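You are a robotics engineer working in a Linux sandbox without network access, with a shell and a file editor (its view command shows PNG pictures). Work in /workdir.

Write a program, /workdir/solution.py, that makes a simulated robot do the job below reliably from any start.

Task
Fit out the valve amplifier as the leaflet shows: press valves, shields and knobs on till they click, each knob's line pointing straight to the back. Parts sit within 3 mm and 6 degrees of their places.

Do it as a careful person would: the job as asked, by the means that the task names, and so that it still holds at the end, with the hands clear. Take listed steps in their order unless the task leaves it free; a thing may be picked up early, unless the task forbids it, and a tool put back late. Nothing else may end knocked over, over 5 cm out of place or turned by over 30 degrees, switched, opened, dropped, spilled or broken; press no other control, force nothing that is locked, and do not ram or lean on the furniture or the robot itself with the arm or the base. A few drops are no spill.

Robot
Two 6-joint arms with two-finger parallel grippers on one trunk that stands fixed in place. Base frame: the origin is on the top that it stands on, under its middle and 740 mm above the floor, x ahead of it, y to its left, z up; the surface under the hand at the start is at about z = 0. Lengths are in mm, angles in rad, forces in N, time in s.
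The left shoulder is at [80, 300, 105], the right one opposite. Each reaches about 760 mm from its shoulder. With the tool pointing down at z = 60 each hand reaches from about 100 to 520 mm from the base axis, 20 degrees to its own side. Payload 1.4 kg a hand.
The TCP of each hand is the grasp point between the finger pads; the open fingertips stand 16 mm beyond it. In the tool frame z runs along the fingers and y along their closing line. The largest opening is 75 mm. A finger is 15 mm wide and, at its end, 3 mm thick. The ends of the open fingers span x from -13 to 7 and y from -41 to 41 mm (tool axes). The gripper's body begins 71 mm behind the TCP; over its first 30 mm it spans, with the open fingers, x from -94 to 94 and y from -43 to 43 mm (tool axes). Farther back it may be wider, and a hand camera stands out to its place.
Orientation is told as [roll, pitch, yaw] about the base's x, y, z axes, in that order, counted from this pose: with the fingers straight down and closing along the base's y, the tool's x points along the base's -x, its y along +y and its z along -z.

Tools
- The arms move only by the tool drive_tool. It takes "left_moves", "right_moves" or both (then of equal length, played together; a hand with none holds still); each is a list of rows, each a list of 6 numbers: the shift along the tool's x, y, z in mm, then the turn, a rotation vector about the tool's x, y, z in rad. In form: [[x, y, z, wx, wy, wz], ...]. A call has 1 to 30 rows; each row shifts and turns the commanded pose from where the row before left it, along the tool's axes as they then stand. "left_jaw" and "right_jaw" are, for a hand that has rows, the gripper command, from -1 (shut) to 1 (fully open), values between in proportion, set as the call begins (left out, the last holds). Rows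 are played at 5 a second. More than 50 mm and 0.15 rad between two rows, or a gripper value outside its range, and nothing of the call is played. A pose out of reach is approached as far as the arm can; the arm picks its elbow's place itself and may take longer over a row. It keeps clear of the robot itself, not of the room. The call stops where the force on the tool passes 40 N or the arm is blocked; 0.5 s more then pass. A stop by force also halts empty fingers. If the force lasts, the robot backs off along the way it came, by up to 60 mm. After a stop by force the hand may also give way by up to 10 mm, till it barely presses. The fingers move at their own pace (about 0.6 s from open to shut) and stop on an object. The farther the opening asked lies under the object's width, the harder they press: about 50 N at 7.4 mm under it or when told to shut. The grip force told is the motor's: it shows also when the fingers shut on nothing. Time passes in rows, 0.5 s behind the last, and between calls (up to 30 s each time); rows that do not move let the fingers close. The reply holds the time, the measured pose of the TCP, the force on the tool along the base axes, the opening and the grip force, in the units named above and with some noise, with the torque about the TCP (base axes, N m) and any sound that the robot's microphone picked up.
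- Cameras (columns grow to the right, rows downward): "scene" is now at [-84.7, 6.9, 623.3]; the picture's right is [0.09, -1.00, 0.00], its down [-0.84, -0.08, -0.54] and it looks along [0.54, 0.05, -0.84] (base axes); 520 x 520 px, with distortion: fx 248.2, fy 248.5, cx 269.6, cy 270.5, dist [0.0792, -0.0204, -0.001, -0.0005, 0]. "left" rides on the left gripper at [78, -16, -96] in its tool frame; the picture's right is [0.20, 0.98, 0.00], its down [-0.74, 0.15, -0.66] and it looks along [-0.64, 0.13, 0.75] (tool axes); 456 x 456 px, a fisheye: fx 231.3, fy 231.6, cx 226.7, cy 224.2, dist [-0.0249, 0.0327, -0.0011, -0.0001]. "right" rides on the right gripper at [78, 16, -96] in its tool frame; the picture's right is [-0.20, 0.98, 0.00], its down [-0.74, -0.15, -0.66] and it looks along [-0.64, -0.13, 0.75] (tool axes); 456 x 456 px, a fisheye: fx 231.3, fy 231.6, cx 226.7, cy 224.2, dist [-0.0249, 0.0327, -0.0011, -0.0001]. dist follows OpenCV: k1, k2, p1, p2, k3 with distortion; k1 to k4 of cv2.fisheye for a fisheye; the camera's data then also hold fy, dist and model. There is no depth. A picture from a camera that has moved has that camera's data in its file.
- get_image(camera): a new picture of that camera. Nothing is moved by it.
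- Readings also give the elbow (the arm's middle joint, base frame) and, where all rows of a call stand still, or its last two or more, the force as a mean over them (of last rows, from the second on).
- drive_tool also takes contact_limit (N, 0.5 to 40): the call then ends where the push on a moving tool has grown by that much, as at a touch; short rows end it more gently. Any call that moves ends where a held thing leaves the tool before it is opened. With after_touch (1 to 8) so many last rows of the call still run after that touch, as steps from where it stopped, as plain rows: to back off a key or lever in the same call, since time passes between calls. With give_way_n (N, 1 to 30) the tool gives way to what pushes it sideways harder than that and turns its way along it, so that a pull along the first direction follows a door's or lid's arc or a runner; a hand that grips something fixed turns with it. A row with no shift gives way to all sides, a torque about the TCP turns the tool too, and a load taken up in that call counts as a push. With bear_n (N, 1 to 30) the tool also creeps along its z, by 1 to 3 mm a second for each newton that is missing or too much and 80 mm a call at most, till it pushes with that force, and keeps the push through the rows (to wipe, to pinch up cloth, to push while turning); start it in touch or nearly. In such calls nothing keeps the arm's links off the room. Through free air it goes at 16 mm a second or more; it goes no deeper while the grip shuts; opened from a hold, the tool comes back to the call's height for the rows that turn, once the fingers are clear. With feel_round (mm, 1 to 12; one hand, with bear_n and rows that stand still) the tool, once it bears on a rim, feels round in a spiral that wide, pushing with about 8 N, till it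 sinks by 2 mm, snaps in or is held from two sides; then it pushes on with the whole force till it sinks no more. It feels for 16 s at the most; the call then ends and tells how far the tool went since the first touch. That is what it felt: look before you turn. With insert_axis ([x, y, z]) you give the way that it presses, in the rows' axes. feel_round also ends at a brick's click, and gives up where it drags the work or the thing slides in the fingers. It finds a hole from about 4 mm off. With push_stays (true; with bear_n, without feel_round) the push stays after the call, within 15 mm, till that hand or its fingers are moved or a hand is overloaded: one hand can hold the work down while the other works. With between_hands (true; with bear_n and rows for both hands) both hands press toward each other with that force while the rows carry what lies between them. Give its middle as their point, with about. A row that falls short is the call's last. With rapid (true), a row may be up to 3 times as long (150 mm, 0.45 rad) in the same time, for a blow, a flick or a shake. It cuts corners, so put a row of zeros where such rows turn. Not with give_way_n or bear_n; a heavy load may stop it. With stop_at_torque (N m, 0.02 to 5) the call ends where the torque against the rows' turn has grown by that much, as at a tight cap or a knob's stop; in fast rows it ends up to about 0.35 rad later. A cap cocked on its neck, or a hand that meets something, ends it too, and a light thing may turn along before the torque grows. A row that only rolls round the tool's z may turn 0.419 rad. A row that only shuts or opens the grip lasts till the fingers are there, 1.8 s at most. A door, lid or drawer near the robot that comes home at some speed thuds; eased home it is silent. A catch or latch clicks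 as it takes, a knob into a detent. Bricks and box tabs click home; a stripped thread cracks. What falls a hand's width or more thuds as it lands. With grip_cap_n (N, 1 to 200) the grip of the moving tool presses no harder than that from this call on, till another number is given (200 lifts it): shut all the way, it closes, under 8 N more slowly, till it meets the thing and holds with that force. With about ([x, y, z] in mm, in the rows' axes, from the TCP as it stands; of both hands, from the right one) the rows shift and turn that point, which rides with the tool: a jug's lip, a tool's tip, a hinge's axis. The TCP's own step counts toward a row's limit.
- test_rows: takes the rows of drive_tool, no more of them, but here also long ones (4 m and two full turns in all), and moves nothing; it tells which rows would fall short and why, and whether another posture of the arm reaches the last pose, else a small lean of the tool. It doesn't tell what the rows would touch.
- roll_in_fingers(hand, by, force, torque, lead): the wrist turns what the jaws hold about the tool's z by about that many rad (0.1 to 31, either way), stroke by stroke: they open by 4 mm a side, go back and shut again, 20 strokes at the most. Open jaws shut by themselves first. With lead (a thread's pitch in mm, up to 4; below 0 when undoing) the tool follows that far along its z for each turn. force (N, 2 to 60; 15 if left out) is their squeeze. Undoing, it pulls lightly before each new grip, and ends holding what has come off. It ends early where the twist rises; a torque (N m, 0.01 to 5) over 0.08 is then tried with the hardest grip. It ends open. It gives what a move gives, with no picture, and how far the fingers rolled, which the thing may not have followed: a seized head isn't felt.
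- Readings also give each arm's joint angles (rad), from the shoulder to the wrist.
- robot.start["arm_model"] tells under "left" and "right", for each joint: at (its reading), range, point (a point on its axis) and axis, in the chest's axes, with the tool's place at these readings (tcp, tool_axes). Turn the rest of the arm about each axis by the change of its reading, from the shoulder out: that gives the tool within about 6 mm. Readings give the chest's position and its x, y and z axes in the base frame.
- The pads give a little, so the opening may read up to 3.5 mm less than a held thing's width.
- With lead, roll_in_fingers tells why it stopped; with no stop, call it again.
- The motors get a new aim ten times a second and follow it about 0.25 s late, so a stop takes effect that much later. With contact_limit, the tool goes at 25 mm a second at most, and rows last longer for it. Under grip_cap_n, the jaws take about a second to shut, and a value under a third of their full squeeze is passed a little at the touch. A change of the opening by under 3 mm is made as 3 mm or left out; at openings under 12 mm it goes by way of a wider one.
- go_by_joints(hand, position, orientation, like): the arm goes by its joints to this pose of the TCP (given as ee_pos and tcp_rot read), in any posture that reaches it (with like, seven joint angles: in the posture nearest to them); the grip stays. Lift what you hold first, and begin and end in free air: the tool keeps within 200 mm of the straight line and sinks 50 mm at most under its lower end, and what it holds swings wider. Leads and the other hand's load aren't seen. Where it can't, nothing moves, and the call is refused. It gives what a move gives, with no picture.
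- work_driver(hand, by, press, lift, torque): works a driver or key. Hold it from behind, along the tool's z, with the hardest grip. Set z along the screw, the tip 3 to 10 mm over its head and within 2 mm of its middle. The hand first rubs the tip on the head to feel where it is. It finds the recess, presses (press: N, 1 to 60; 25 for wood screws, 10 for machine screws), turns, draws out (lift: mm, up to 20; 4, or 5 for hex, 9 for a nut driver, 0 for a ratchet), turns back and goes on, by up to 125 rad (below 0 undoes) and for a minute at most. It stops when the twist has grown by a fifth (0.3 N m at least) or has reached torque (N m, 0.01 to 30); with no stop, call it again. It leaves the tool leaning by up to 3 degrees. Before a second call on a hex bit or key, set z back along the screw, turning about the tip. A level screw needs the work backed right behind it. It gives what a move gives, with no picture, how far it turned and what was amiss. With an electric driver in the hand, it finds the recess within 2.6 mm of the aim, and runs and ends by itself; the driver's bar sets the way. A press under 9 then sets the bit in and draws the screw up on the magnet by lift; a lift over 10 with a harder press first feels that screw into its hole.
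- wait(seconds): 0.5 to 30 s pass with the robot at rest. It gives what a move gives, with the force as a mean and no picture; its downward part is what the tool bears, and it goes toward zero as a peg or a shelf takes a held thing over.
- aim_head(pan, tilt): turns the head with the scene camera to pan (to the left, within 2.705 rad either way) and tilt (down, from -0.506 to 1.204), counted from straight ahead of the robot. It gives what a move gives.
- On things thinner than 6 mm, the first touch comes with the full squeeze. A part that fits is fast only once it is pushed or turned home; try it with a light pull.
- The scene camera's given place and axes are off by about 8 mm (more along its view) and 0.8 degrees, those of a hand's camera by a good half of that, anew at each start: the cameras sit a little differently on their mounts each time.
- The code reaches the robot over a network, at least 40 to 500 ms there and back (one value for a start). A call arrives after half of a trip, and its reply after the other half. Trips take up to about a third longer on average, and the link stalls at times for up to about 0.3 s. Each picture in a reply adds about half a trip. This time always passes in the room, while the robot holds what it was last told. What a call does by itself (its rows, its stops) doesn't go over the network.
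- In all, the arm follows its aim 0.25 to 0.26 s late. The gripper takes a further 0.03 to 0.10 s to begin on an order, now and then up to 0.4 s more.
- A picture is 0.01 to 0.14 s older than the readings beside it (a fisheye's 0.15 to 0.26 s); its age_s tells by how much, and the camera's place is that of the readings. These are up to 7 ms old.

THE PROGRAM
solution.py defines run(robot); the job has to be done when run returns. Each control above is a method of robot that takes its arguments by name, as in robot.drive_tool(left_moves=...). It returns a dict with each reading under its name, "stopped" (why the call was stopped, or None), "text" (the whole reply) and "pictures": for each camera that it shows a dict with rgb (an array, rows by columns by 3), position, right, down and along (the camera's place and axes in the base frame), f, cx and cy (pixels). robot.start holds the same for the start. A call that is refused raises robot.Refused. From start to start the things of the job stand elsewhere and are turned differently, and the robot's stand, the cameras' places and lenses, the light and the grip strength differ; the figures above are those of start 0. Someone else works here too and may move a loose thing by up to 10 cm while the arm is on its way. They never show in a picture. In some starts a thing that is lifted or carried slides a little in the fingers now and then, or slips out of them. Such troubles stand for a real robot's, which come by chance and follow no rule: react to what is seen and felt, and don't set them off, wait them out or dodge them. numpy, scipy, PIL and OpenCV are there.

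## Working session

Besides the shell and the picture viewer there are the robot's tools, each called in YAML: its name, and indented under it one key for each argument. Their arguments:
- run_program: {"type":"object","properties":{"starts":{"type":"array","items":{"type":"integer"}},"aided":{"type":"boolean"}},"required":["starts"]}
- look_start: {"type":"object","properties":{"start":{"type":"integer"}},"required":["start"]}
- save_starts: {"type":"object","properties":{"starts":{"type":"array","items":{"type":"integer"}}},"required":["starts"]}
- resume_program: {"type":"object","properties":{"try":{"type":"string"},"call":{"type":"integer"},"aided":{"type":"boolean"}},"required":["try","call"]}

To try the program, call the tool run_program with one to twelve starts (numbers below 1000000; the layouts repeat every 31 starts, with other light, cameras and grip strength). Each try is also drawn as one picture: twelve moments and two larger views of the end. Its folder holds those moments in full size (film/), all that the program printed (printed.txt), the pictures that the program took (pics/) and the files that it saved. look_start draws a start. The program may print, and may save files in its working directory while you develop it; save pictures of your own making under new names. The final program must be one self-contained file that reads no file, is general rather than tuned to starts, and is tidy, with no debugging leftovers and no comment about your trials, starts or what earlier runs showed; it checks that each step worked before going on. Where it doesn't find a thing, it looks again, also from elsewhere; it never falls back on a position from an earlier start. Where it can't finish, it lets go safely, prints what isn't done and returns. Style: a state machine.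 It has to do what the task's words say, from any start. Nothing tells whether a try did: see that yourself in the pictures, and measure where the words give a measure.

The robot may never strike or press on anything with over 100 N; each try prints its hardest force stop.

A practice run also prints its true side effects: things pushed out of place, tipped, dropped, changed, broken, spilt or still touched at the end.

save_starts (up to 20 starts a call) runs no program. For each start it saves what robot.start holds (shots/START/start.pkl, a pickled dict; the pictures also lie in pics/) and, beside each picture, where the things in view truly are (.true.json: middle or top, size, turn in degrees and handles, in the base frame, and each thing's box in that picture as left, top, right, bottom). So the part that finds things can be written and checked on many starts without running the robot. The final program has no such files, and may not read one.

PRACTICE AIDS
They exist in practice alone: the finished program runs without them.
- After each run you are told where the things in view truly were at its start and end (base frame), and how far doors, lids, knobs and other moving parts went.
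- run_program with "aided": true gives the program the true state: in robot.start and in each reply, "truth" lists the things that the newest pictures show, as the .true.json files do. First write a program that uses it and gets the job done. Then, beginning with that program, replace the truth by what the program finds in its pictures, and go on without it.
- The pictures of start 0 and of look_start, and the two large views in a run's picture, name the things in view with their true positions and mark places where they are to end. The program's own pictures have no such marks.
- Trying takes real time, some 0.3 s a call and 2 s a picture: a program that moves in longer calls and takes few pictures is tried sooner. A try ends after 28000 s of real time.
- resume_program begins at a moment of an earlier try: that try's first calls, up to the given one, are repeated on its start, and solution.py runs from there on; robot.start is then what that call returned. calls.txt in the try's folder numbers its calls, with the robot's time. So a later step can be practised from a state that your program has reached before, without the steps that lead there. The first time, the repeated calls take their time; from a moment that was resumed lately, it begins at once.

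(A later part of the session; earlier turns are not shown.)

```bash
cd /workdir; cat src/d_arm.py src/e_parts.py
```

```text
# ---------------------------------------------------------------- the arms

class Setback(Exception):
    """A step did not work; the state machine looks again and tries anew."""


class NoWay(Setback):
    """An arm can't get somewhere; it has touched nothing."""


class Ear:
    """What the microphone has picked up; any reply may tell of it."""
    clicked = popped = False

    def listen(self, reply):
        heard = ' '.join(line for line in reply['text'].splitlines() if line.startswith('heard'))
        self.clicked |= 'snap' in heard or 'click' in heard
        self.popped |= 'pop' in heard
        return reply


class Arm:
    """One arm: its readings, its command, and moves that make up for the friction in its joints."""
    STIFFNESS = np.array([80, 80, 80, 10, 10, 10.0])
    MOST_LEAD = 0.26

    def __init__(self, robot, ear, name, world):
        self.robot, self.ear, self.name, self.side = robot, ear, name, SIDE[name]
        self.root = pose(p=[60, 300 * self.side, 0])
        self.cal = Calibration(self.side, inv(world) @ self.root)
        self.rest = solve_joints(pose(tool_axes(0.9 * self.side, 0.6), turn(2, 0.9 * self.side) @ [260, 0, 250]))
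        self.slack, self.q = np.zeros(6), self.joints_in(robot.start)
        self.command, self.correction = self.q, np.eye(4)
        self.note(robot.start)

    def joints_in(self, reply):
        R = Rotation.from_euler('xyz', reply[self.name + '_tcp_rot']).as_matrix() @ DOWN
        return solve_joints(inv(self.root) @ pose(R, reply[self.name + '_ee_pos']))

    def pass_through(self, q):
        self.slack, self.q = (self.slack + (q - self.q) / Calibration.MEAN[12:18]).clip(-1, 1), q

    def note(self, reply):
        self.pass_through(self.joints_in(self.ear.listen(reply)))
        self.opening = reply[self.name + '_width']

    @property
    def T(self):
        return self.correction @ self.cal.frames(self.q, self.slack)[6]

    def readings_for(self, T, slack=0.0):
        return self.cal.readings_for(inv(self.correction) @ T, slack)

    @staticmethod
    def friction(q):
        """How far each joint stays behind its command when it moves up, and when it moves down."""
        torque = gravity_torque(links(q))
        width = [6, 5, 1, 12, 9, 11.5] + np.abs(torque) * [0, 1.8, 3.1, 6, 12, 0]
        return 1e-3 * (np.array([width, -width]) - torque * [0, 0.3, 0.5, 1, 7, 0])

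    def look(self, pushing=False):
        """A picture of the hand's camera. Where the print shows, it gives the camera's pose, and a free arm learns from it."""
        picture = self.ear.listen(self.robot.get_image(camera=self.name))['pictures'][self.name]
        T, slope = self.cal.camera(self.q, self.slack)
        view, spread = View(picture, T), slope @ self.cal.covariance @ slope.T + self.cal.NOISE * (40 if pushing else 1)
        for doubt in (1, 10):
            tracked, view.patches, information = track_print(view, doubt * spread)
            if view.patches >= 5:
                view.T = tracked
                break
        if view.patches >= 8 and not pushing:
            self.cal.learn(self.q, self.slack, tracked, information)
        if view.patches >= 5 and not pushing:
            self.correction = tracked @ inv(self.cal.camera(self.q, self.slack)[0])
        view.arm, view.tool = self, view.T @ inv(self.cal.mount)
        view.hand = placed_cluster(view.tool, hand_spheres(self.side, self.opening))
        view.doubt = 0.35 if view.patches >= 8 else 0.7 if view.patches >= 5 else 3.0 if pushing else 1.4
        return view

    def rows(self, commands):
        """Rows that lead through joint commands, in whole tenths of a mm and mrad, and the command that they end at."""
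        aim, rows = links(self.command)[6], []
        for goal in links(np.reshape(commands, (-1, 6)))[:, 6]:
            step = inv(aim) @ goal
            shift, spin = step[:3, 3].round(1), rotvec(step[:3, :3]).round(3)
            rows.append([*map(float, shift), *map(float, spin)])
            aim = aim @ pose(rot(spin), shift)
        return rows, solve_joints(aim)

    def play(self, commands, still=0, opening=None, **options):
        """Plays joint commands as rows, then some rows that stand still."""
        if opening is not None:
            options[self.name + '_jaw'] = float(np.clip(opening / 37.5 - 1, -1, 1))
        while True:
            batch, commands = commands[:28], commands[28:]
            rows, last = self.rows(batch)
            reply = self.robot.drive_tool(**options, **{self.name + '_moves': rows + [[0.0] * 6] * still * (not commands)})
            short = re.search(r'out of reach.*?row (\d+)(?:.*?short by ([\d.]+))?', reply['text'])
            if len(batch) > 3 and not reply['stopped'] and not short:
                self.pass_through(self.joints_in(reply) + batch[-4] - batch[-1])
            self.note(reply)
            if reply['stopped']:
                self.command = self.q
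                raise Setback(f"the {self.name} arm was stopped: {reply['stopped']}")
            if short:
                self.command = self.command_short_of([self.command, *batch][:int(short[1]) + 1], float(short[2] or 0))
                raise NoWay(f'the {self.name} arm does not get that far')
            self.command = last
            if not commands:
                return

    def command_short_of(self, commands, shortfall):
        """Where the command stays if the last one fell short by so many mm; the readings tell it best unless the arm pushes."""
        before, last = commands[max(len(commands) - 2, 0)], commands[-1]
        command = last + (before - last) * min(shortfall / (norm((links(last) - links(before))[6, :3, 3]) + 0.1), 1)
        return command if travel(command - self.q) > 25 else self.q

    def commands_along(self, way, pace):
        """Commands at most pace mm apart that take the joints along a way, each leading by its friction."""
        way, steps = [self.q, *way[1:]], []
        for a, b in zip(way, way[1:]):
            turning = norm((b - a)[[0, 4, 5]]) + abs((b - a)[1:4].sum())
            count = int(max(travel(b - a) / pace, turning / 0.09)) + 1
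            steps += list(np.linspace(a, b, count + 1)[1:])
        lead, commands = self.command - self.q, []
        for a, b in zip([self.q] + steps, steps):
            lead = lead + (np.where(b > a, *self.friction(b)) - lead) * np.minimum(np.abs(b - a) / 0.003, 1) ** 2
            commands.append(b + lead)
        return self.within_limits(commands)

    def within_limits(self, commands):
        """The commands, kept inside the joints' ranges and split into steps that a row can take."""
        commands, steps = list(np.clip(commands, JOINT_LOW + 0.02, JOINT_HIGH - 0.02)), []
        for a, b, row in zip([self.command] + commands, commands, np.array(self.rows(commands)[0])):
            steps += list(np.linspace(a, b, int(max(norm(row[:3]) / 45, norm(row[3:]) / 0.135)) + 2)[1:])
        return steps

    def can_follow(self, way):
        commands = self.commands_along(way, 30)
        picked = commands[::-1][::len(commands) // 30 + 1][::-1]
        return 'short' not in self.robot.test_rows(**{self.name + '_moves': self.rows(picked)[0]})['text']

    def follow(self, way, pace=30, **options):
        commands = self.commands_along(way, pace)
        if travel(way[-1] - self.q) > 150:
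            self.correction = np.eye(4)
        self.play(commands, 2, **options)
        if len(commands) > 2 and travel(way[-1] - way[-2]) > 20:
            self.recall_command(commands[-1] - commands[-2])

    def glide(self, way, **options):
        """Follows a way through free air, at whose end the command can't be farther off than the friction holds it."""
        for _ in range(3):
            self.follow(way, **options)
            up, down = self.friction(self.q)
            self.command = self.q + (self.command - self.q).clip(down - 0.004, up + 0.004)
            if travel(way[-1] - self.q) < 9:
                return
            way = [self.q, way[-1]]

    def line(self, T, start=None):
        """Joint angles along the straight line of the tool to T."""
        start = self.T if start is None else start
        shift, spin = T[:3, 3] - start[:3, 3], rotvec(T[:3, :3] @ start[:3, :3].T)
        fractions = np.linspace(0, 1, int(max(norm(shift) / 8, norm(spin) / 0.06)) + 2)
        poses = np.array([pose(rot(f * spin) @ start[:3, :3], start[:3, 3] + f * shift) for f in fractions])
        q = self.readings_for(poses)
        if joint_margin(q).min() < -0.15:
            raise NoWay(f'the {self.name} arm does not reach that far')
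        return list(self.readings_for(poses, np.sign(q[-1] - q[-2])))

    def settle(self, T, within):
        """Straight moves till the tool is that near to T; it must get at least half as near."""
        for attempt in range(3):
            gap = inv(self.T) @ T
            miss = norm(gap[:3, 3]) + 40 * norm(rotvec(gap[:3, :3]))
            if miss < within * (1 + attempt / 2):
                return
            self.follow(self.line(T), pace=5)
        if norm((self.T - T)[:3, 3]) > 2 * within:
            raise Setback(f'the {self.name} hand does not get to its place')

    def lead_to_move(self, direction):
        """The lead at which joints move in a direction; for direction 0, the middle of their friction."""
        up, down = self.friction(self.q)
        return (up + down) / 2 + direction * (up - down) / 2

    def recall_command(self, step):
        """Rows only tell steps, so the reckoned command drifts; joints that have just moved show where it truly is."""
        miss = self.command - self.q - self.lead_to_move(np.sign(step))
        self.command = self.command - 0.35 * miss.clip(-0.02, 0.02) * (np.abs(step) > 0.006)

    def slope(self, point):
        return jacobian(self.cal.frames(self.q), apply(self.T, point))[:3]

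    def wrist_step(self, point, goal):
        """Turns of the shoulder and the wrist that bring a point of the tool to the goal, and the wrist's share in mm."""
        slope, step = self.slope(point), np.zeros(6)
        step[[1, 3, 4]] = np.linalg.solve(slope[:, [1, 3, 4]], goal - apply(self.T, point))
        return step, (step * norm(slope.T))[3:5]

    def aim(self, point, goal, within=0.4, tries=10):
        """Turns the wrist till the shoulder alone would lower the point onto the goal; gives the miss that is left."""
        extra = np.zeros(6)
        for attempt in range(tries + 1):
            step, miss = self.wrist_step(point, goal)
            if np.abs(miss).max() < within or attempt == tries:
                return norm(miss)
            step[1], step[3:5] = 0, step[3:5] * (np.abs(miss) > 0.8 * within)
            before, direction = self.q, np.sign(step)
            self.step_to(self.q + step + self.lead_to_move(direction) + extra * (direction * extra > 0))
            short = step - (self.q - before)
            extra = np.where(direction * short > 0, extra * (direction * extra > 0) + short, 0)
            self.recall_command(self.q - before)

    def step_to(self, command, rows=1):
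        self.play(self.within_limits(list(np.linspace(self.command, command, rows + 1)[1:])), still=2)

    def raised(self, T, point, rise):
        """The tool's pose from which the shoulder alone lowers a point of it by rise, to end at T."""
        q = self.readings_for(T)
        q[1] += rise / jacobian(self.cal.frames(q), apply(T, point))[2, 1]
        return self.correction @ self.cal.frames(q)[6]

    def push(self, T, point, force):
        """Pushes down with a point of the tool, which keeps its height and otherwise takes the pose T."""
        q = self.readings_for(moved(T, (apply(self.T, point) - apply(T, point))[2] * EZ), self.slack)
        self.step_to(q + self.lead_to_move(0) + self.push_lead(q, apply(self.T, point), force), 3)

    def push_till_click(self, T, point, forces):
        with suppress(Setback):
            for force in forces:
                if not self.ear.clicked:
                    self.push(T, point, force)

    def relax(self):
        self.step_to(self.q + self.lead_to_move(0), 4)

    def sink(self, point, height):
        """Takes a point of the tool to a height by the shoulder alone; all other joints rest in their friction."""
        step = np.eye(6)[1] * (height - apply(self.T, point)[2]) / self.slope(point)[2, 1]
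        self.step_to(self.q + self.lead_to_move(np.sign(step)))
        self.step_to(self.command + step, int(abs(height - apply(self.T, point)[2]) / 2.5) + 1)

    def leads(self, q, point):
        """The leads that make the joints at q push with a newton along x, y and z, at a point of the world."""
        return jacobian(self.cal.frames(q), np.asarray(point))[..., :3, :] / 1000 * (1 / self.STIFFNESS + self.cal.values[6:12])

    def push_lead(self, q, point, force):
        return -force * self.leads(q, point)[..., 2, :]

    def push_limit(self, q, point):
        """The hardest push that the joints at q can lead by."""
        lead = self.push_lead(q, point, 1.0)
        spare = np.where(lead > 0, JOINT_HIGH - q, q - JOINT_LOW) - 0.04
        return (spare.clip(0, self.MOST_LEAD) / (np.abs(lead) + 1e-9)).min(-1)

    def grip(self, opening, force=200):
        self.play([], still=1, opening=opening, grip_cap_n=force)

    def solids(self, q=None, opening=None, margin=18.0):
        """The arm as an obstacle."""
        frames = self.cal.frames(self.q if q is None else q)
        groups = [(frames[link], balls) for link, balls in LINK_SPHERES.items()]
        groups.append((frames[6], hand_spheres(self.side, self.opening if opening is None else opening)))
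        return [placed_cluster(T, balls, margin) for T, balls in groups]


# ---------------------------------------------------------------- the parts

SPINS = pose(turn(2, np.arange(0, 360, 10) * DEG))


class Grip:
    """Grasps of one width, as poses of the tool in a part's frame, with what they cost and whether they suit a seat."""

    def __init__(self, width, force, grasps, costs, fitting):
        self.width, self.force, self.grasps, self.costs, self.fitting = width, force, SPINS @ grasps[:, None], costs, fitting


def grip_across(width, heights, step=7.5, depths=(0, 6, 11), for_seats=True):
    """A grasp suits a seat if the fingers stay above the foot and the hand's camera does not see the part end on."""
    height, tilt, depth = (g.ravel() for g in np.meshgrid(heights, np.arange(-180, 180, step) * DEG, depths))
    end_on = np.abs(np.sin(tilt + 38 * DEG)) < 0.45
    above = height - (16 - depth) * np.cos(tilt) - 7.5 * np.abs(np.sin(tilt)) > 5.4
    return Grip(width, 50, pose(tool_axes(0, tilt), height[:, None] * EZ) @ pose(p=3 * EX - depth[:, None] * EZ),
                0.15 * depth + 0.08 * np.abs(height - heights[0]) + 3 * np.square(tilt - 0.1).clip(max=1) + 3 * end_on,
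                above & (np.abs(tilt) < 68 * DEG) & ~end_on & for_seats)


def grip_by_ends(length):
    side, depth = (g.ravel() for g in np.meshgrid((-1, 1), (5, 8, 11)))
    return Grip(length, 12, pose(turn(0, side * np.pi / 2), length / 2 * EZ) @ pose(p=2 * EX - depth[:, None] * EZ),
                0.15 * depth, side == 0)


class Kind:
    """A kind of part. Its frame sits in its foot, with z along its axis and, on a knob, x along its line.

    width is what the fingers meet at the given heights; the outer ones serve to get it out of a tight spot. Above its
    seat, the foot is carried at lift and lands on a rim at entry; if it has found its way in, the trial push takes it
    below sunk. A push of snap takes it home, and after one of least it stands well enough to be let go and taken again.
    On its side, it rests at the tilt lying."""

    def __init__(self, name, length, radius, width, heights, outer, levels, pushes, lying=90):
        self.name, self.length, self.radius, self.lying = name, length, radius, lying * DEG
        (self.lift, self.entry, self.sunk), (self.trial, self.least, self.snap) = levels, pushes
        self.across, self.tight = grip_across(width, heights), grip_across(width, outer, 3, (8, 11), False)
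        self.by_ends = grip_by_ends(length) if length < 68 else None


RECTIFIER = Kind('rectifier', 89, 19, 37, (52, 58), (48, 60), (22, 11, 10), (12, 15, 26))
POWER = Kind('power valve', 85, 16, 29.5, (56, 48, 66), (42, 68), (22, 11, 10), (12, 15, 26))
PREAMP = Kind('preamp valve', 58, 10.5, 21, (36, 28, 44, 20), (11, 47), (18, 7.5, 6.5), (17, 20, 20))
SHIELD = Kind('shield', 62, 14, 28, (44, 32, 53, 18), (8, 55), (66, 6, 4.5), (9, 0, 25))
KNOB = Kind('knob', 18, 13.5, 21, (11.5, 13.5, 15.5), (10.5, 14.5), (24, 13, 11), (0, 22, 22), 98)
KINDS = [RECTIFIER, POWER, PREAMP, SHIELD, KNOB]


class Part:
    def __init__(self, kind, T, tries=0):
        self.kind, self.T, self.tries = kind, T, tries

    @property
    def axis(self):
        return self.T[:3, 2]

    @property
    def ends(self):
        return apply(self.T, [[0, 0, 0], [0, 0, self.kind.length]])

    @property
    def centre(self):
        return self.ends.mean(0)

    @property
    def tilt(self):
        return np.arccos(np.clip(self.T[2, 2], -1, 1))

    def placed(self, centre, axis):
        R = swing(self.axis, axis) @ self.T[:3, :3] if self.axis @ axis > -0.99 else frame_along(axis)
        return Part(self.kind, pose(R, centre - self.kind.length / 2 * axis))

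    def changed(self, change):
        return Part(self.kind, change @ self.T)

    def spun(self, angle):
        return Part(self.kind, self.T @ pose(turn(2, angle)))

    def flipped(self):
        return Part(self.kind, self.T @ pose(turn(0, np.pi), self.kind.length * EZ))

    def end_on_from(self, eye):
        return norm(np.cross(unit(eye - self.centre), self.axis)) < 0.33

    def stands_at(self, seat):
        return self.kind is seat.kind and self.tilt < 15 * DEG and norm((self.ends[0] - seat.ends[0])[:2]) < 6

    def solid(self):
        return Rod(*self.ends, self.kind.radius)

    def blocks(self, seat):
        return self.solid().distance(seat.balls()[:, :3]).min() < seat.kind.radius

    def balls(self):
        r, length = self.kind.radius, self.kind.length
        return np.column_stack([apply(self.T, np.outer(np.linspace(0.6 * r, length - 0.6 * r, 5), EZ)), [r] * 5])


def seats(kind, places, height):
    return [Part(kind, pose(p=[x, y, DECK + height])) for x, y, _ in places]


# The leaflet's steps; within each, the seats that are farthest from the parts come first.
STEPS = [seats(RECTIFIER, LARGE_SOCKETS[:1], 0.5), seats(POWER, LARGE_SOCKETS[:0:-1], 0.5),
         seats(PREAMP, SMALL_SOCKETS[::-1], 0), seats(SHIELD, SMALL_SOCKETS, 1), seats(KNOB, SHAFTS, 2)]
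SEATS = [seat for step in STEPS for seat in step]
```

```bash
cd /workdir; cat src/g_plan.py src/f_table.py
```

```text
# ---------------------------------------------------------------- planning

BACK_OFF = 48.0
HARDEST_PUSH = 34.0
COST_OF_REGRASP = 9.0


def backed(T, distance=BACK_OFF):
    return T @ pose(p=-distance * EZ)


def room_at(space, tool, lift):
    """For tool poses (n, 4, 4): about the least room in mm, up to 9, while the hand comes, goes and lifts."""
    least, left = np.full(len(tool), 9.0), np.arange(len(tool))
    for T in (tool, backed(tool), moved(tool, lift * EZ), backed(tool, 20), moved(tool, lift / 2 * EZ)):
        if len(left):
            q = space.arm.readings_for(T[left])
            hand, room = space.gaps(q)
            hand = (hand + 3 * (space.hand[:, 3] < 3.2)).min(1)
            least[left] = np.min([least[left], 100 * (joint_margin(q) - 0.04), hand, room], 0)
            left = left[least[left] > 0]
    return least


class Plan:
    """An arm takes a part with a grasp (the tool in the part's frame) to a goal, its seat or a resting place."""

    def __init__(self, planner, cost, arm, grasp, goal, goal_grasp):
        self.part, self.grip, self.opening = planner.part, planner.grip, planner.opening
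        self.cost, self.arm, self.grasp = cost, arm, grasp
        self.goal, self.goal_tool, self.seat = goal, goal.T @ goal_grasp, goal if goal in SEATS else None


class Costs:
    """What it costs an arm to hold a part at a place, for lack of room and, at a seat, of strength; by grasp and spin.

    The values take the room for granted until a grasp has been checked."""

    def __init__(self, space, place, grasps, least_push):
        self.space, self.place, self.grasps, self.least_push = space, place, grasps, least_push
        self.checked = np.zeros(len(grasps), bool)
        arm, kind, tool = space.arm, place.kind, place.T @ grasps
        bulk = space.hand[space.hand[:, 3] > 12]
        able = (tool[..., 2, 2] < 0) & ((tool[..., 2, :3] @ bulk[:, :3].T - bulk[:, 3]).min(-1) + tool[..., 2, 3] > 0)
        q = solve_joints(inv(arm.cal.base) @ tool[able])
        costs = np.where(joint_margin(q) > 0, 1.4, np.inf)
        if place in SEATS:
            q, foot = arm.readings_for(tool[able][costs < np.inf]), place.ends[0]
            limit, leads = arm.push_limit(q, foot), np.abs(arm.push_lead(q, foot, kind.snap)[:, 3:]).clip(max=0.25)
            costs[costs < np.inf] += np.where(limit < least_push, np.inf, COST_OF_REGRASP * (limit < kind.snap + 2)) \
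                + 8 * leads.sum(1) + 10 * (0.3 - joint_margin(q)).clip(0)
        self.values = np.full(able.shape, np.inf, np.float32)
        self.values[able] = costs

    def check(self, rows):
        new = np.zeros_like(self.checked)
        new[rows] = ~self.checked[rows]
        new, self.checked = new[:, None] & (self.values < np.inf), self.checked | new
        arm, kind, foot, tool = self.space.arm, self.place.kind, self.place.ends[0], self.place.T @ self.grasps[new]
        room = room_at(self.space, tool, kind.lift if self.place in SEATS else 24)
        if self.place in SEATS and (room > 0).any():
            q = arm.readings_for(tool[room > 0])
            force = np.where(arm.push_limit(q, foot) < kind.snap + 2, self.least_push, kind.snap + 2)
            room[room > 0] = np.minimum(room[room > 0], self.space.own_room(q + arm.push_lead(q, foot, force[:, None])))
        self.values[new] += np.where(room > 0, 14 / (room.clip(0) + 1) - 1.4, np.inf)


class Planner:
    """Plans for one part, taken with a grip whose fingers are that far open; each arm has a list of obstacles."""

    def __init__(self, table, obstacles, part, grip, opening, rng):
        self.table, self.part, self.kind, self.grip, self.opening, self.rng = table, part, part.kind, grip, opening, rng
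        self.spaces, self.known = {arm: Space(arm, solids, opening) for arm, solids in obstacles.items()}, {}
        self.liking = grip.costs[:, None] + rng.uniform(0, 2 * max(part.tries - 2, 0), grip.grasps.shape[:2])

    def costs(self, arm, place):
        if (arm, place) not in self.known:
            least = self.kind.snap if self.part.stands_at(place) else self.kind.least + 1
            self.known[arm, place] = Costs(self.spaces[arm], place, self.grip.grasps, least)
        return self.known[arm, place]

    def leg(self, arm, part, goal, checked=True):
        """The best plan with one grasp at both places. The spin is kept for a knob's seat and for a part that is there."""
        start, end = self.costs(arm, part), self.costs(arm, goal)
        keyed = goal in SEATS and (self.kind is KNOB or part.stands_at(goal))
        fixed = self.liking + np.where(self.grip.fitting | (goal not in SEATS), 0, np.inf)[:, None]
        while True:
            total = fixed + start.values + (end.values if keyed else end.values.min(1, keepdims=True))
            best = total.min(1).argsort()[:12]
            grasp, spin = best[0], total[best[0]].argmin()
            if not checked or total[grasp, spin] == np.inf or start.checked[grasp] and end.checked[grasp]:
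                grasps, cost = self.grip.grasps[grasp], total[grasp, spin] + norm(part.centre - arm.cal.base[:3, 3]) / 100
                return Plan(self, cost, arm, grasps[spin], goal, grasps[spin if keyed else end.values[grasp].argmin()])
            start.check(best)
            end.check(best[(start.values[best] < np.inf).any(1)])

    def direct(self, seats, part, checked=True):
        """The best plan to one of the seats, of which the first are preferred."""
        plans = [(self.leg(arm, part, seat, checked), k) for k, seat in enumerate(seats) for arm in self.spaces]
        return min(plans, key=lambda pair: pair[0].cost + 2 * pair[1])[0]

    def resting_places(self, arm):
        """Free places within easy reach, with the part upright if it can stand, else lying."""
        kind, rng, things = self.kind, self.rng, self.table.things(self.part)
        tilts = {SHIELD: [0, 0, 0], KNOB: [0, 0, 30 * DEG, 40 * DEG]}.get(kind, []) + [kind.lying]
        for _ in range(3000):
            spot = arm.cal.base[:3, 3] * [1, 1, 0] + turn(2, rng.uniform(-1.1, 1.1)) @ [rng.uniform(220, 420), 0, 0]
            tilt = rng.choice(tilts)
            height = self.table.ground(spot) + kind.radius * np.sin(tilt)
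            place = Part(kind, pose(turn(2, rng.uniform(-np.pi, np.pi)) @ turn(1, tilt), spot + height * EZ))
            if height < DECK and self.table.has_room_for(place, things):
                yield place

    def by_way_of_rest(self, then, seats, count):
        """The first leg of the best way over a resting place, with the cost of the whole; the planner then plans the second."""
        def way(arm, place, checked):
            first = self.leg(arm, self.part, place, checked)
            if first.cost < np.inf:
                first.cost += min(then.direct(seats, place, checked).cost, 60 + 10 * place.tilt + norm(place.centre) / 50) - 4
            for planner in (self, then):
                planner.known = {key: costs for key, costs in planner.known.items() if key[1] is not place}
            return first

        for arm in self.spaces:
            self.costs(arm, self.part).check(slice(None))
        arms = [arm for arm in self.spaces if (self.costs(arm, self.part).values < np.inf).any()]
        hopes = [way(arm, place, False) for arm in arms for place in islice(self.resting_places(arm), count)]
        best = None
        for k, hope in enumerate(sorted(hopes, key=lambda plan: plan.cost)):
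            if hope.cost + 2 + 0.4 * k < (best.cost if best else np.inf):
                plan = way(hope.arm, hope.goal, True)
                best = min(plan, best or plan, key=lambda plan: plan.cost)
        return best

    def onward(self, plan, grasp, goals):
        """The plan anew for the part as it is now held, to the first of the goals that it can be brought to; or None."""
        for goal in goals:
            grasps = (SPINS[:1] if self.kind is KNOB and goal in SEATS else SPINS) @ grasp
            likeness = ((goal.T @ grasps)[:, :3, :3] * plan.goal_tool[:3, :3]).sum((1, 2))
            costs = Costs(self.spaces[plan.arm], goal, grasps[None], self.kind.least - 1)
            costs.check([0])
            costs = costs.values[0] + 6 * np.sqrt((3 - likeness).clip(0))
            if costs.min() < np.inf:
                return Plan(self, costs.min(), plan.arm, grasp, goal, grasps[costs.argmin()])
        return None


def viewpoints(arm, obstacles, target, rng, distance, steepness, avoid=(), count=6000, askew=0.25):
    """Joint angles and camera places from which an arm sees a target unhidden, ahead of its fingers or askew of there."""
    up = rng.uniform(steepness, 1, count)
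    towards = (turn(2, rng.uniform(-np.pi, np.pi, count)) @ np.stack([np.sqrt(1 - up ** 2), 0 * up, up], 1)[..., None])[..., 0]
    eyes = target + towards * rng.uniform(*distance, (count, 1))
    axes = frame_along(-towards, rng.normal(size=(count, 3)))
    axes = axes @ turn(1, rng.uniform(-askew, askew, count)) @ turn(0, -rng.uniform(0.3, 0.35 + askew, count))
    tool = pose(axes, eyes) @ inv(arm.cal.mount)
    kept = np.flatnonzero(joint_margin(solve_joints(inv(arm.cal.base) @ tool)) > 0.12)[:count // 10]
    if not len(kept):
        return np.zeros((0, 6)), np.zeros((0, 3))
    q, eyes = arm.readings_for(tool[kept]), eyes[kept]
    clear = (Space(arm, [*obstacles, *avoid]).clearances(q).min(1) > 22) & unhidden(eyes, target, obstacles)
    return q[clear], eyes[clear]


def ahead(cameras, point):
    """Whether cameras (n, 4, 4) have a point well inside their picture, and clear of their own fingers."""
    local = ((point - cameras[:, :3, 3])[:, None] @ cameras[:, :3, :3])[:, 0]
    across, down = unit(local[:, :2]).T * np.arctan2(norm(local[:, :2]), local[:, 2])
    return (np.maximum(np.abs(across), np.abs(down)) < 0.9) & (np.hypot(across, down) < 1.0) & (down < -0.2)


def watching_posts(arm, solids, taken, around, part, known, rng):
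    """Joint angles and directions from which an arm sees a part and the print best, unlike the known directions.

    The arm keeps clear of the solids and of the room that is taken; what stands around may hide the part."""
    space, foot = Space(arm, [*solids, *taken]), part.ends[0]

    def worth(q):
        free, value = space.clearances(q).min(1) > 22, np.zeros(len(q))
        if free.any():
            cameras = arm.cal.frames(q[free])[:, 6] @ arm.cal.mount
            eyes = cameras[:, :3, 3]
            shown = sum(share * ahead(cameras, point) * unhidden(eyes, point, around, 0.06) for share, point in
                        zip((4, 2, 1, 1), foot + np.outer((0.05, 0.3, 0.6, 0.9), part.ends[1] - foot)))
            lettering = sum(ahead(cameras, point) * unhidden(eyes, point, around)
                            for point in PATCHES[::2, :3] * [1, 1, 0] + (DECK + 3) * EZ)
            towards = unit(eyes - foot)
            novelty = np.min([norm(np.cross(towards, other)) for other in known], 0)
            value[free] = (shown + 0.5) * (lettering.clip(max=8) + 0.1) * novelty / norm(eyes - foot).clip(150) * \
                np.sqrt(norm(towards[:, :2]) * towards[:, 2].clip(0.01, 0.55))
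        return value

    q = viewpoints(arm, solids, foot, rng, (200, 380), 0.25, taken, 24000, 0.5)[0]
    if len(q):
        q = q[np.argsort(-worth(q))[:6]]
        for reach in np.geomspace(0.15, 0.04, 7):
            steps = rng.normal(size=(len(q), 40, 6)) * reach * [0.5, 0.7, 0.7, 1.2, 1, 1.5] * (np.arange(40) > 0)[:, None]
            values = worth((q[:, None] + steps).reshape(-1, 6)).reshape(len(q), -1)
            q = q + steps[np.arange(len(q)), values.argmax(1)]
        q = q[np.argsort(-values.max(1))]
    return zip(q, unit((arm.cal.frames(q)[:, 6] @ arm.cal.mount)[:, :3, 3] - foot))


# ---------------------------------------------------------------- what is on the table

BOARD, BOARD_HALF = 9.0, np.array([80, 95])
COLLARS = [(np.array([x, y, BOARD]), radius) for x, radius in ((42, 15), (-28, 11)) for y in (-62, 0, 62)]
TILES = level_grid((-165, -440), (165, 440), 110, 0.0).reshape(-1, 3)
# Where parts that haven't been found yet may be.
UNSEEN = [block([-200, -480, 0], [200, 450, 64]), block([-85, 195, 0], [85, 395, 100]), block([-97, -171, 0], [96, 171, 95])]


def locate_board(views, side):
    """The pose of the wooden board on one side of the amplifier, or None."""
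    def outline(x, y):
        outside = np.maximum(np.abs(x) - BOARD_HALF[0], np.abs(y) - BOARD_HALF[1])
        return np.sign(-outside) * (np.abs(outside) < 10)

    grid, total, weights = level_grid((-150, 295 * side - 160), (150, 295 * side + 160), 2.0, BOARD), 0, 1e-9
    for view in views:
        pixels = view.project(grid)
        r, g, b = np.moveaxis(np.log(sample(view.rgb, pixels) + np.float32(4)), -1, 0)
        weight = view.inside(pixels) * (g > view.level - 0.6) * (r - g < 0.65) * unit(view.eye - grid)[..., 2] ** 8
        total, weights = total + weight * (r - g), weights + weight
    score, T = best_outline(total / weights, grid, outline, BOARD_HALF + 26, np.arange(-12, 12.1, 1))
    return T if score > 0.15 else None


def crossings(kind, finds):
    """Parts of a kind where the finds of two views cross, those that most views agree on first."""
    shares, _, views, rays = zip(*[find for find in finds if find.kind is kind])
    eyes, rays = np.array([view.eye for view in views])[:, None], np.array(rays)
    i, j = np.nonzero(np.triu(norm(eyes - eyes[:, 0]) > 30))
    normal = np.cross(rays[i], rays[j])
    p, q = (eyes[a] + rays[a] * ((np.cross(eyes[j] - eyes[i], rays[b]) * normal).sum(-1) / (norm(normal) ** 2 + 1e-9))[..., None]
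            for a, b in ((i, j), (j, i)))
    ends = (p + q) / 2
    ends = ends[(norm(p - q).max(1) < 7) & (np.abs(norm(ends[:, 1] - ends[:, 0]) - kind.length) < 5 + 0.15 * kind.length)
                & (ends[..., 2].min(1) > -12) & (ends[..., 2].min(1) < DECK + 60)]
    agreement = np.reshape([norm(np.cross(pair - eyes, rays)).max(1) < 6 for pair in ends], (-1, len(rays))) * shares
    votes = sum(agreement[:, [other is view for other in views]].max(1) for view in set(views))
    return [Part(kind, np.eye(4)).placed((foot + top) / 2, unit(top - foot)) for foot, top in ends[np.argsort(-votes)]]


class Table:
    """What is known of the things round the amplifier."""

    def __init__(self, world):
        self.fixed = AMPLIFIER + LEADS + [LEAFLET, Rod(*apply(inv(world), [[-15, 0, 0], [-85, 0, 620]]), 70)]
        self.boards, self.loose, self.fitted, self.mistaken = {}, [], [], []

    def things(self, but=None):
        collars = [Rod(*apply(self.boards[1], [at, at + 12 * EZ]), radius) for at, radius in COLLARS if 1 in self.boards]
        return self.fixed + collars + [part.solid() for part in self.loose + self.fitted if part is not but]

    def solids(self, but=None):
        return self.things(but) + [Box(T @ pose(p=BOARD / 2 * EZ), [*BOARD_HALF, BOARD / 2]) for T in self.boards.values()]

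    def ground(self, point):
        if (np.abs(point[:2]) < [96, 171]).all():
            return DECK
        return BOARD * any((np.abs(apply(inv(T), point)[:2]) < BOARD_HALF).all() for T in self.boards.values())

    def has_room_for(self, place, things):
        """Whether a place is on one level, and well clear of the things."""
        ends, radius = place.ends, place.kind.radius
        rim = (ends[:, None] + (radius + 14) * SPINS[::9, :3, 0]).reshape(-1, 3)
        return (np.abs(ends[:, :2]) < [190, 385]).all() and gaps(ends * [1, 1, 0] + 50 * EZ, 0, things, 60).min() > 36 and \
            all(thing.distance(ends).min() > radius + 20 for thing in things) and len(set(map(self.ground, rim))) == 1

    def lacking(self, *kinds):
        return sum(seat.kind in kinds for seat in SEATS) - sum(part.kind in kinds for part in self.loose + self.fitted)

    def plain_views(self, part, views):
        """Those of the views that should show a part well."""
        solids = [solid for solid in self.solids(part) if solid.distance(part.centre) > 0]
        return [view for view in views if shows(view, part.centre, 270) and view.inside(view.project(part.ends), 20).all() and
                unhidden(view.eye, part.balls()[1::2, :3], solids + [view.hand]).all()]

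    def settled(self, part, views):
        """The part as the views show it, and their support; one that nearly rests on an end or on its side does just so."""
        part, support = refined(part, views, (25, 25, 25, 10, 10, 10), 4)
        kind, floor = part.kind, self.ground(part.centre)
        for tilt, within in ((0, 7), (kind.lying, 4.6), (np.pi, 7)):
            axis = unit(part.axis * [1, 1, 0]) * np.sin(tilt) + EZ * np.cos(tilt)
            height = floor + max(kind.length / 2 * abs(axis[2]), kind.radius * np.sin(tilt) + kind.length / 2 * axis[2])
            if abs(part.tilt - tilt) < (13 if kind is KNOB else within) * DEG and floor < DECK and abs(part.centre[2] - height) < 6:
                return refined(part.placed([*part.centre[:2], height], axis), views, (0.05, 0.05, 10, 5, 5, 0.05), 1)
        return part, support

    def any_way_up(self, part, views):
        """Like settled, but a part that isn't upright is also tried end for end, and a doubtful knob in all its ways to rest.

        Also tells by how much support the best way beats any that is unlike it."""
        ways = [self.settled(part, views)]
        part, support = ways[0]
        if part.tilt > 40 * DEG:
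            ways.append(self.settled(part.flipped(), views))
        if part.kind is KNOB and (part.tilt > 1 * DEG or support.sum() < 0.5 * len(support)):
            guesses = [part.placed(part.centre, axis) for axis in (-EZ, *SPINS[::6, :3, 0])]
            likeliest = max(guesses, key=lambda guess: refined(guess, views[:4], (25, 25, 25, 5, 5, 5), 1)[1].sum())
            ways += [self.settled(guess, views) for guess in (part.placed(part.centre, EZ), likeliest)]
        part, support = max(ways, key=lambda way: way[1].sum())
        return part, support, support.sum() - max([0] + [s.sum() for other, s in ways if other.axis @ part.axis < 0.7])

    def finds_in(self, view):
        """What looks like a part in a view, each thing once."""
        finds, kept = [], []
        for target in [tile + (self.ground(tile) + 25) * EZ for tile in TILES]:
            if shows(view, target, 310):
                for up in frame_along(unit(target - view.eye), EZ) @ turn(2, np.arange(0, 360, 40) * DEG) @ EX:
                    finds += Cut(view, target, up, (192, 192)).finds()
        for find in sorted(finds, key=lambda find: -find.share):
            if all(norm(find.rays - other.rays).max() > 0.03 for other in kept if other.kind is find.kind):
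                kept.append(find)
        return kept[:40]

    def find_parts(self, finds, views, lenient=False):
        """Adds those of the parts that are still lacking which several of the views agree on."""
        found = []
        for kind in [kind for kind in KINDS if self.lacking(kind) and any(find.kind is kind for find in finds)]:
            known = self.loose + self.fitted + ([] if lenient else self.mistaken)
            tried = [part.centre for part in known if part.kind is kind]
            enough = len(tried) + self.lacking(kind) + 3
            for guess in crossings(kind, finds):
                if len(tried) < enough and all(norm(guess.centre - centre) > 1.2 * kind.radius for centre in tried):
                    tried.append(guess.centre)
                    near = sorted((v for v in views if shows(v, guess.centre)), key=lambda v: norm(v.eye - guess.centre))[:6]
                    part, support, _ = self.any_way_up(guess, near)
                    if np.sort(support)[:-1].sum() > (0.3 if lenient else 0.6) and -5 < part.centre[2] - self.ground(part.centre) < 65:
                        found.append((support.sum() / (len(support) + 3), part))
        for _, part in sorted(found, key=lambda pair: -pair[0]):
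            if self.lacking(part.kind) and all(other.solid().distance(part.centre) > 3 for other in self.loose + self.fitted
                                               if (other.kind, part.kind) != (PREAMP, SHIELD)):
                self.loose.append(part)
```

```bash
cd /workdir; sed -n 1,290p src/h_job.py
```

```text
# ---------------------------------------------------------------- the job

SEARCH = [np.zeros(3)] * 3 + [turn(2, k * 2.4) @ EX * 0.72 * np.sqrt(k + 2.5) for k in range(9)]
MOST_TRIES, MOST_ROUNDS, MOST_SETBACKS = 12, 70, 80


class Job:
    """The state machine: each state is a method that does one step, checks it, and gives the next state."""

    def __init__(self, robot):
        self.robot, self.ear, self.rng, self.arms, self.table = robot, Ear(), np.random.default_rng(0), [], None
        self.seats, self.part, self.plan, self.hold, self.watcher = [], None, None, None, None
        self.reaching, self.reviewed, self.last_seen, self.posts, self.refitted = False, False, {}, [], []
        self.rounds = self.searches = self.mishaps = self.misses = 0

    def run(self):
        state, setbacks = self.start, 0
        while state and setbacks < MOST_SETBACKS:
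            try:
                state = state()
            except (Setback, self.robot.Refused) as setback:
                print(f'Setback in {state.__name__}: {setback}')
                state, setbacks = self.recover, setbacks + 1
        self.finish()

    # -------- moving

    @property
    def held(self):
        """The part in the fingers, in the tool's frame."""
        return self.hold and self.hold.aimed

    def other(self, arm):
        return self.arms[arm is self.arms[0]]

    def obstacles(self, arm, but=None):
        return self.table.solids(but) + self.other(arm).solids()

    def space(self, arm, avoid=(), opening=None):
        load = self.held.balls() if self.hold and arm is self.plan.arm else None
        return Space(arm, [*self.obstacles(arm), *avoid], opening, load)

    def go(self, arm, q, avoid=(), **options):
        space = self.space(arm, avoid, options.get('opening'))
        for _ in range(3):
            way = space.route(arm.q, q, self.rng)
            if way is not None and arm.can_follow(way):
                return arm.glide(way, **options)
        raise NoWay(f'there is no clear way for the {arm.name} arm')

    def make_room(self, arm):
        """A short move to where an arm has more room."""
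        steps, space = self.rng.normal(size=(300, 6)), self.space(arm)
        steps *= self.rng.uniform(25, 70, (300, 1)) / travel(steps)[:, None]
        room = np.array([space.clearances(arm.q + fraction * steps).clip(max=25) for fraction in (0, 0.15, 0.4, 0.7, 1)])
        worth = np.where((room > room[0].clip(max=10) - 1).all((0, 2)), room[-1].sum(1) - steps[:, 1:3].sum(1), -np.inf)
        if worth.max() > -np.inf:
            with suppress(NoWay):
                arm.follow([arm.q, arm.q + steps[worth.argmax()]], pace=12)

    def park(self, *arms, avoid=()):
        for arm in arms:
            if travel(arm.q - arm.rest) > 25:
                try:
                    self.go(arm, arm.rest, avoid)
                except NoWay:
                    self.make_room(self.other(arm))
                    self.make_room(arm)
                    self.go(arm, arm.rest)
            if arm.opening < 70:
                arm.grip(75)

    def let_go(self):
        """Opens the fingers and draws them back, as far as that way is clear."""
        arm, self.hold = self.plan.arm, None
        arm.grip(self.plan.opening)
        way = arm.line(backed(arm.T))
        room = self.space(arm).clearances(np.array(way))[:, 1:]
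        self.reaching, clear = False, np.cumprod((room > room[0].clip(max=0) - 3).all(1)).sum()
        if clear > 1:
            arm.follow(way[:clear], pace=12)

    def lay_down(self):
        """Lowers the held part till it touches something, and lets go."""
        arm, part = self.plan.arm, self.held.changed(self.plan.arm.T)
        self.last_seen[part.kind] = part.centre
        with suppress(Setback):
            arm.follow(arm.line(moved(arm.T, (self.table.ground(part.centre) - part.ends[:, 2].min()) * EZ)), contact_limit=12)
        self.let_go()

    # -------- looking

    def views_of(self, target, count, part=None, distance=(130, 200), steepness=0.4, avoid=(), earlier=()):
        """Pictures of a target, or the part there, from directions that differ from each other and from earlier ones."""
        views = []
        for arm in sorted(self.arms, key=lambda arm: norm(arm.cal.base[:3, 3] - target)):
            if len(views) < count:
                self.park(self.other(arm), avoid=avoid)
                shunned = [*avoid, part.solid()] if part else avoid
                q, eyes = viewpoints(arm, self.obstacles(arm, part), target, self.rng, distance, steepness, shunned)
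                towards, left = unit(eyes - target), np.ones(len(q), bool)
                while len(views) < count and left.any() and (~left).sum() < count + 4:
                    variety = np.min([left * 0.9] + [norm(towards - unit(v.eye - target)) for v in (*earlier, *views)], 0)
                    best = np.where(left, variety + 0.3 * towards[:, 2] - travel(q - arm.q) / 2500, -np.inf).argmax()
                    left[best] = False
                    with suppress(NoWay):
                        self.go(arm, q[best], avoid)
                        views.append(arm.look())
        return views

    def scan(self, tiles, focus):
        """Gives views till each tile has been seen from two sides, first those near the focus."""
        targets = np.array([tile + (self.table.ground(tile) + 25) * EZ for tile in tiles])
        seen, last, views = np.zeros(len(tiles)), np.zeros((len(tiles), 3)), []
        while seen.min() < 2:
            k = np.where(seen < 2, norm(targets - focus), np.inf).argmin()
            target = (targets[k] + targets[(seen < 2) & (norm(targets - targets[k]) < 170)].mean(0)) / 2
            seen[k] += 0.5
            for view in self.views_of(target, 1, None, (170, 240), 0.65, UNSEEN, views):
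                towards = unit(view.eye - targets)
                shown = (norm(targets - view.eye) < 285) & (towards[:, 2] > 0.55) & (norm(towards - last) > 0.35) & \
                    view.inside(view.project(targets), 45) & unhidden(view.eye, targets, self.table.solids() + [view.hand])
                seen[shown], last[shown] = np.floor(seen[shown]) + 1, towards[shown]
                views.append(view)
                yield view

    def post_watcher(self):
        """Takes the free arm to where its camera sees the held part over its seat, unlike all cameras before."""
        plan, arm, watcher, kind = self.plan, self.plan.arm, self.other(self.plan.arm), self.held.kind
        foot, low = plan.seat.ends[0] + (kind.entry + 7) * EZ, moved(self.goal_tool(), (kind.entry + 7) * EZ)
        home = arm.readings_for(self.goal_tool())
        leading = home + arm.push_lead(home, foot, min(arm.push_limit(home, foot), HARDEST_PUSH))
        taken = [solid for q in (arm.q, home, leading, arm.readings_for(backed(low))) for solid in arm.solids(q, plan.opening, 21)]
        around = [solid for solid in self.table.solids() if solid.distance(foot) > 2] + arm.solids(arm.readings_for(low), margin=0)
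        known = [unit(apply(low, arm.cal.mount[:3, 3]) - foot), *self.posts]
        for q, direction in watching_posts(watcher, self.table.solids(), taken, around, self.held.changed(low), known, self.rng):
            with suppress(NoWay):
                self.go(watcher, q)
                self.watcher, self.posts = watcher, self.posts + [direction]
                return

    def check_place(self):
        """The part is where the hand is going; small differences are taken over."""
        part, view = self.plan.part, self.plan.arm.look()
        seen, support = refined(part, [view], (0.7, 0.7, 0.01 if part.tilt < 5 * DEG else 5, 6, 6, 1))
        if support.sum() > 0.15 and norm(seen.ends - part.ends).max() < 11:
            part.T = seen.T
        elif part.tries % 3 and not part.end_on_from(view.eye):
            raise Setback(f'the {part.kind.name} is not where it was')

    def look_after(self, part, views):
        """Takes over small moves of a part that the views happen to show; tells whether it is still there."""
        seen, support = self.table.settled(part, self.table.plain_views(part, views))
        if np.sort(support)[:-1].sum() > 0.6:
            part.T = seen.T
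        return not len(support) or support.max() > 0.1

    def lose(self, part):
        print(f'A {part.kind.name} is not where it was.')
        (self.table.fitted if part in SEATS else self.table.loose).remove(part)
        self.last_seen[part.kind], self.searches = part.centre, 0

    def unfit(self, seat, part):
        self.table.fitted.remove(seat)
        self.table.loose.append(part)
        self.refitted.append(seat)

    def mind_valve(self, shield):
        """A pop under a shield may have come from the valve, which can't be seen there; then both count as loose."""
        if self.ear.popped and shield.kind is SHIELD:
            for seat in [seat for seat in self.table.fitted if seat.blocks(shield)]:
                self.unfit(seat, Part(seat.kind, seat.T))

    def verify(self, seat, views):
        """Takes a part off the list of the fitted ones if the views show that it isn't home."""
        part, support = refined(seat, views, (4, 4, 0.01, 1.5, 1.5, 5))
        if support.sum() > 0.9 and part.ends[0, 2] > seat.ends[0, 2] + 4:
            print(f'A {seat.kind.name} is not home.')
            self.unfit(seat, part)
        elif len(self.table.plain_views(seat, views)) > 1 and support.max() < 0.1:
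            self.lose(seat)
        elif seat.kind is KNOB and self.refitted.count(seat) < 3:
            knob, worth = with_line(part, views)
            if worth > 0.5 and knob.T[0, 0] < np.cos(4.5 * DEG):
                print("A knob's line does not point to the back.")
                self.unfit(seat, knob)

    # -------- the held part

    def holds(self):
        return -6 < self.plan.arm.opening - self.plan.grip.width < 8

    def measure_held(self, watched=False, pushing=False):
        """Looks at how the part sits in the fingers; gives the part in the world."""
        own, outside = self.plan.arm.look(pushing), self.watcher.look() if watched and self.watcher else None
        if not self.holds():
            raise Setback(f'the {self.held.kind.name} has slipped from the fingers')
        if pushing:
            self.hold.loosen(3, 1.2)
        if self.plan.grip is not self.held.kind.by_ends:
            self.hold.see(own, outside, len(self.posts))
        return self.held.changed(own.tool)

    def goal_tool(self):
        """The pose of the tool, near the planned one, that brings the part as it is now held to the goal."""
        goal, R = self.plan.goal, self.plan.goal_tool[:3, :3]
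        if self.plan.seat and self.held.kind is KNOB:
            return goal.T @ inv(self.held.T)
        R = swing(R @ self.held.axis, goal.axis) @ R
        return pose(R, goal.ends[0] - R @ self.held.ends[0])

    def over_valve(self):
        """Whether the hand holds a shield that is well down over the valve of its seat."""
        if self.held.kind is not SHIELD or not self.plan.seat:
            return False
        offset = apply(self.plan.arm.T, self.held.ends[0]) - self.plan.seat.ends[0]
        return norm(offset[:2]) < 8 and offset[2] < 42

    def twist_to(self, T):
        """How far the tool has to turn to take the pose T; it must be able to."""
        arm = self.plan.arm
        twist = norm(rotvec(T[:3, :3] @ arm.T[:3, :3].T))
        if twist > (16 if self.over_valve() else 25) * DEG or joint_margin(arm.readings_for(self.goal_tool())) < 0.03:
            raise Setback(f'the {self.held.kind.name} has turned in the fingers')
        return twist

    # -------- states

    def start(self):
        picture = self.robot.start['pictures']['scene']
        for pan, tilt in ((0, 1.0), (0.3, 0.9), (-0.3, 0.9), (0, 0.7)):
            world = locate_amplifier(View(picture, given_pose(picture)))
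            if world is not None:
                self.table, self.arms = Table(world), [Arm(self.robot, self.ear, name, world) for name in SIDE]
                return self.calibrate
            self.robot.aim_head(pan=pan, tilt=tilt)
            picture = self.robot.get_image(camera='scene')['pictures']['scene']
        return None

    def calibrate(self):
        """Each arm looks at the print on the deck from a dozen postures that differ as much as they can."""
        for arm in self.arms:
            self.park(*self.arms, avoid=UNSEEN)
            q, _ = viewpoints(arm, self.obstacles(arm), np.array([-25, 0, DECK + 20]), self.rng, (180, 250), 0.55, UNSEEN)
            visited = [arm.q]
            while len(arm.cal.samples) < 12 and len(visited) < min(25, len(q)):
                visited.append(q[(norm(q[:, None] - visited).min(1) * (len(visited) > 1) - 0.15 * norm(q - arm.q)).argmax()])
                with suppress(NoWay):
                    self.go(arm, visited[-1], UNSEEN)
                    arm.look()
            if len(arm.cal.samples) < 12:
                raise Setback(f'the {arm.name} camera does not find the print')
        return self.survey

    def survey(self):
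        """Looks at the table on both sides of the amplifier, for the boards and the parts."""
        table = self.table
        views = [view for side in (-1, 1) for view in self.scan(TILES[side * TILES[:, 1] > 200], [165, 440 * side, 0])]
        table.boards = {side: T for side in (-1, 1) if (T := locate_board(views, side)) is not None}
        if len(table.boards) < 2:
            raise Setback('the boards are not both in sight')
        table.find_parts([find for view in views for find in table.finds_in(view)], views)
        return self.choose

    def search(self):
        """Looks for parts that are lacking, from where one was last seen outwards."""
        table, views, finds = self.table, [], []
        self.searches += 1
        kind = next(kind for kind in KINDS if table.lacking(kind))
        for view in self.scan(TILES, self.last_seen.get(kind, [0, -295 if kind in (SHIELD, KNOB) else 295, 0])):
            views.append(view)
            finds += table.finds_in(view)
            table.find_parts(finds, views, len(views) > 12)
            if not table.lacking(kind):
                self.searches = 0
                break
        return self.choose

    def choose(self):
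        """Takes up the first of the leaflet's steps that isn't done, with a part that is in its way or easy to take."""
        table, self.plan, self.watcher, self.posts = self.table, None, None, []
        self.seats = next(filter(None, ([seat for seat in step if seat not in table.fitted] for step in STEPS)), [])
        self.rounds += 1
        if self.ear.popped or not self.seats and not self.reviewed:
            return self.review
        if not self.seats or self.rounds > MOST_ROUNDS:
            return None
        parts = [part for part in table.loose if part.kind is not self.seats[0].kind and any(map(part.blocks, self.seats))] or \
```

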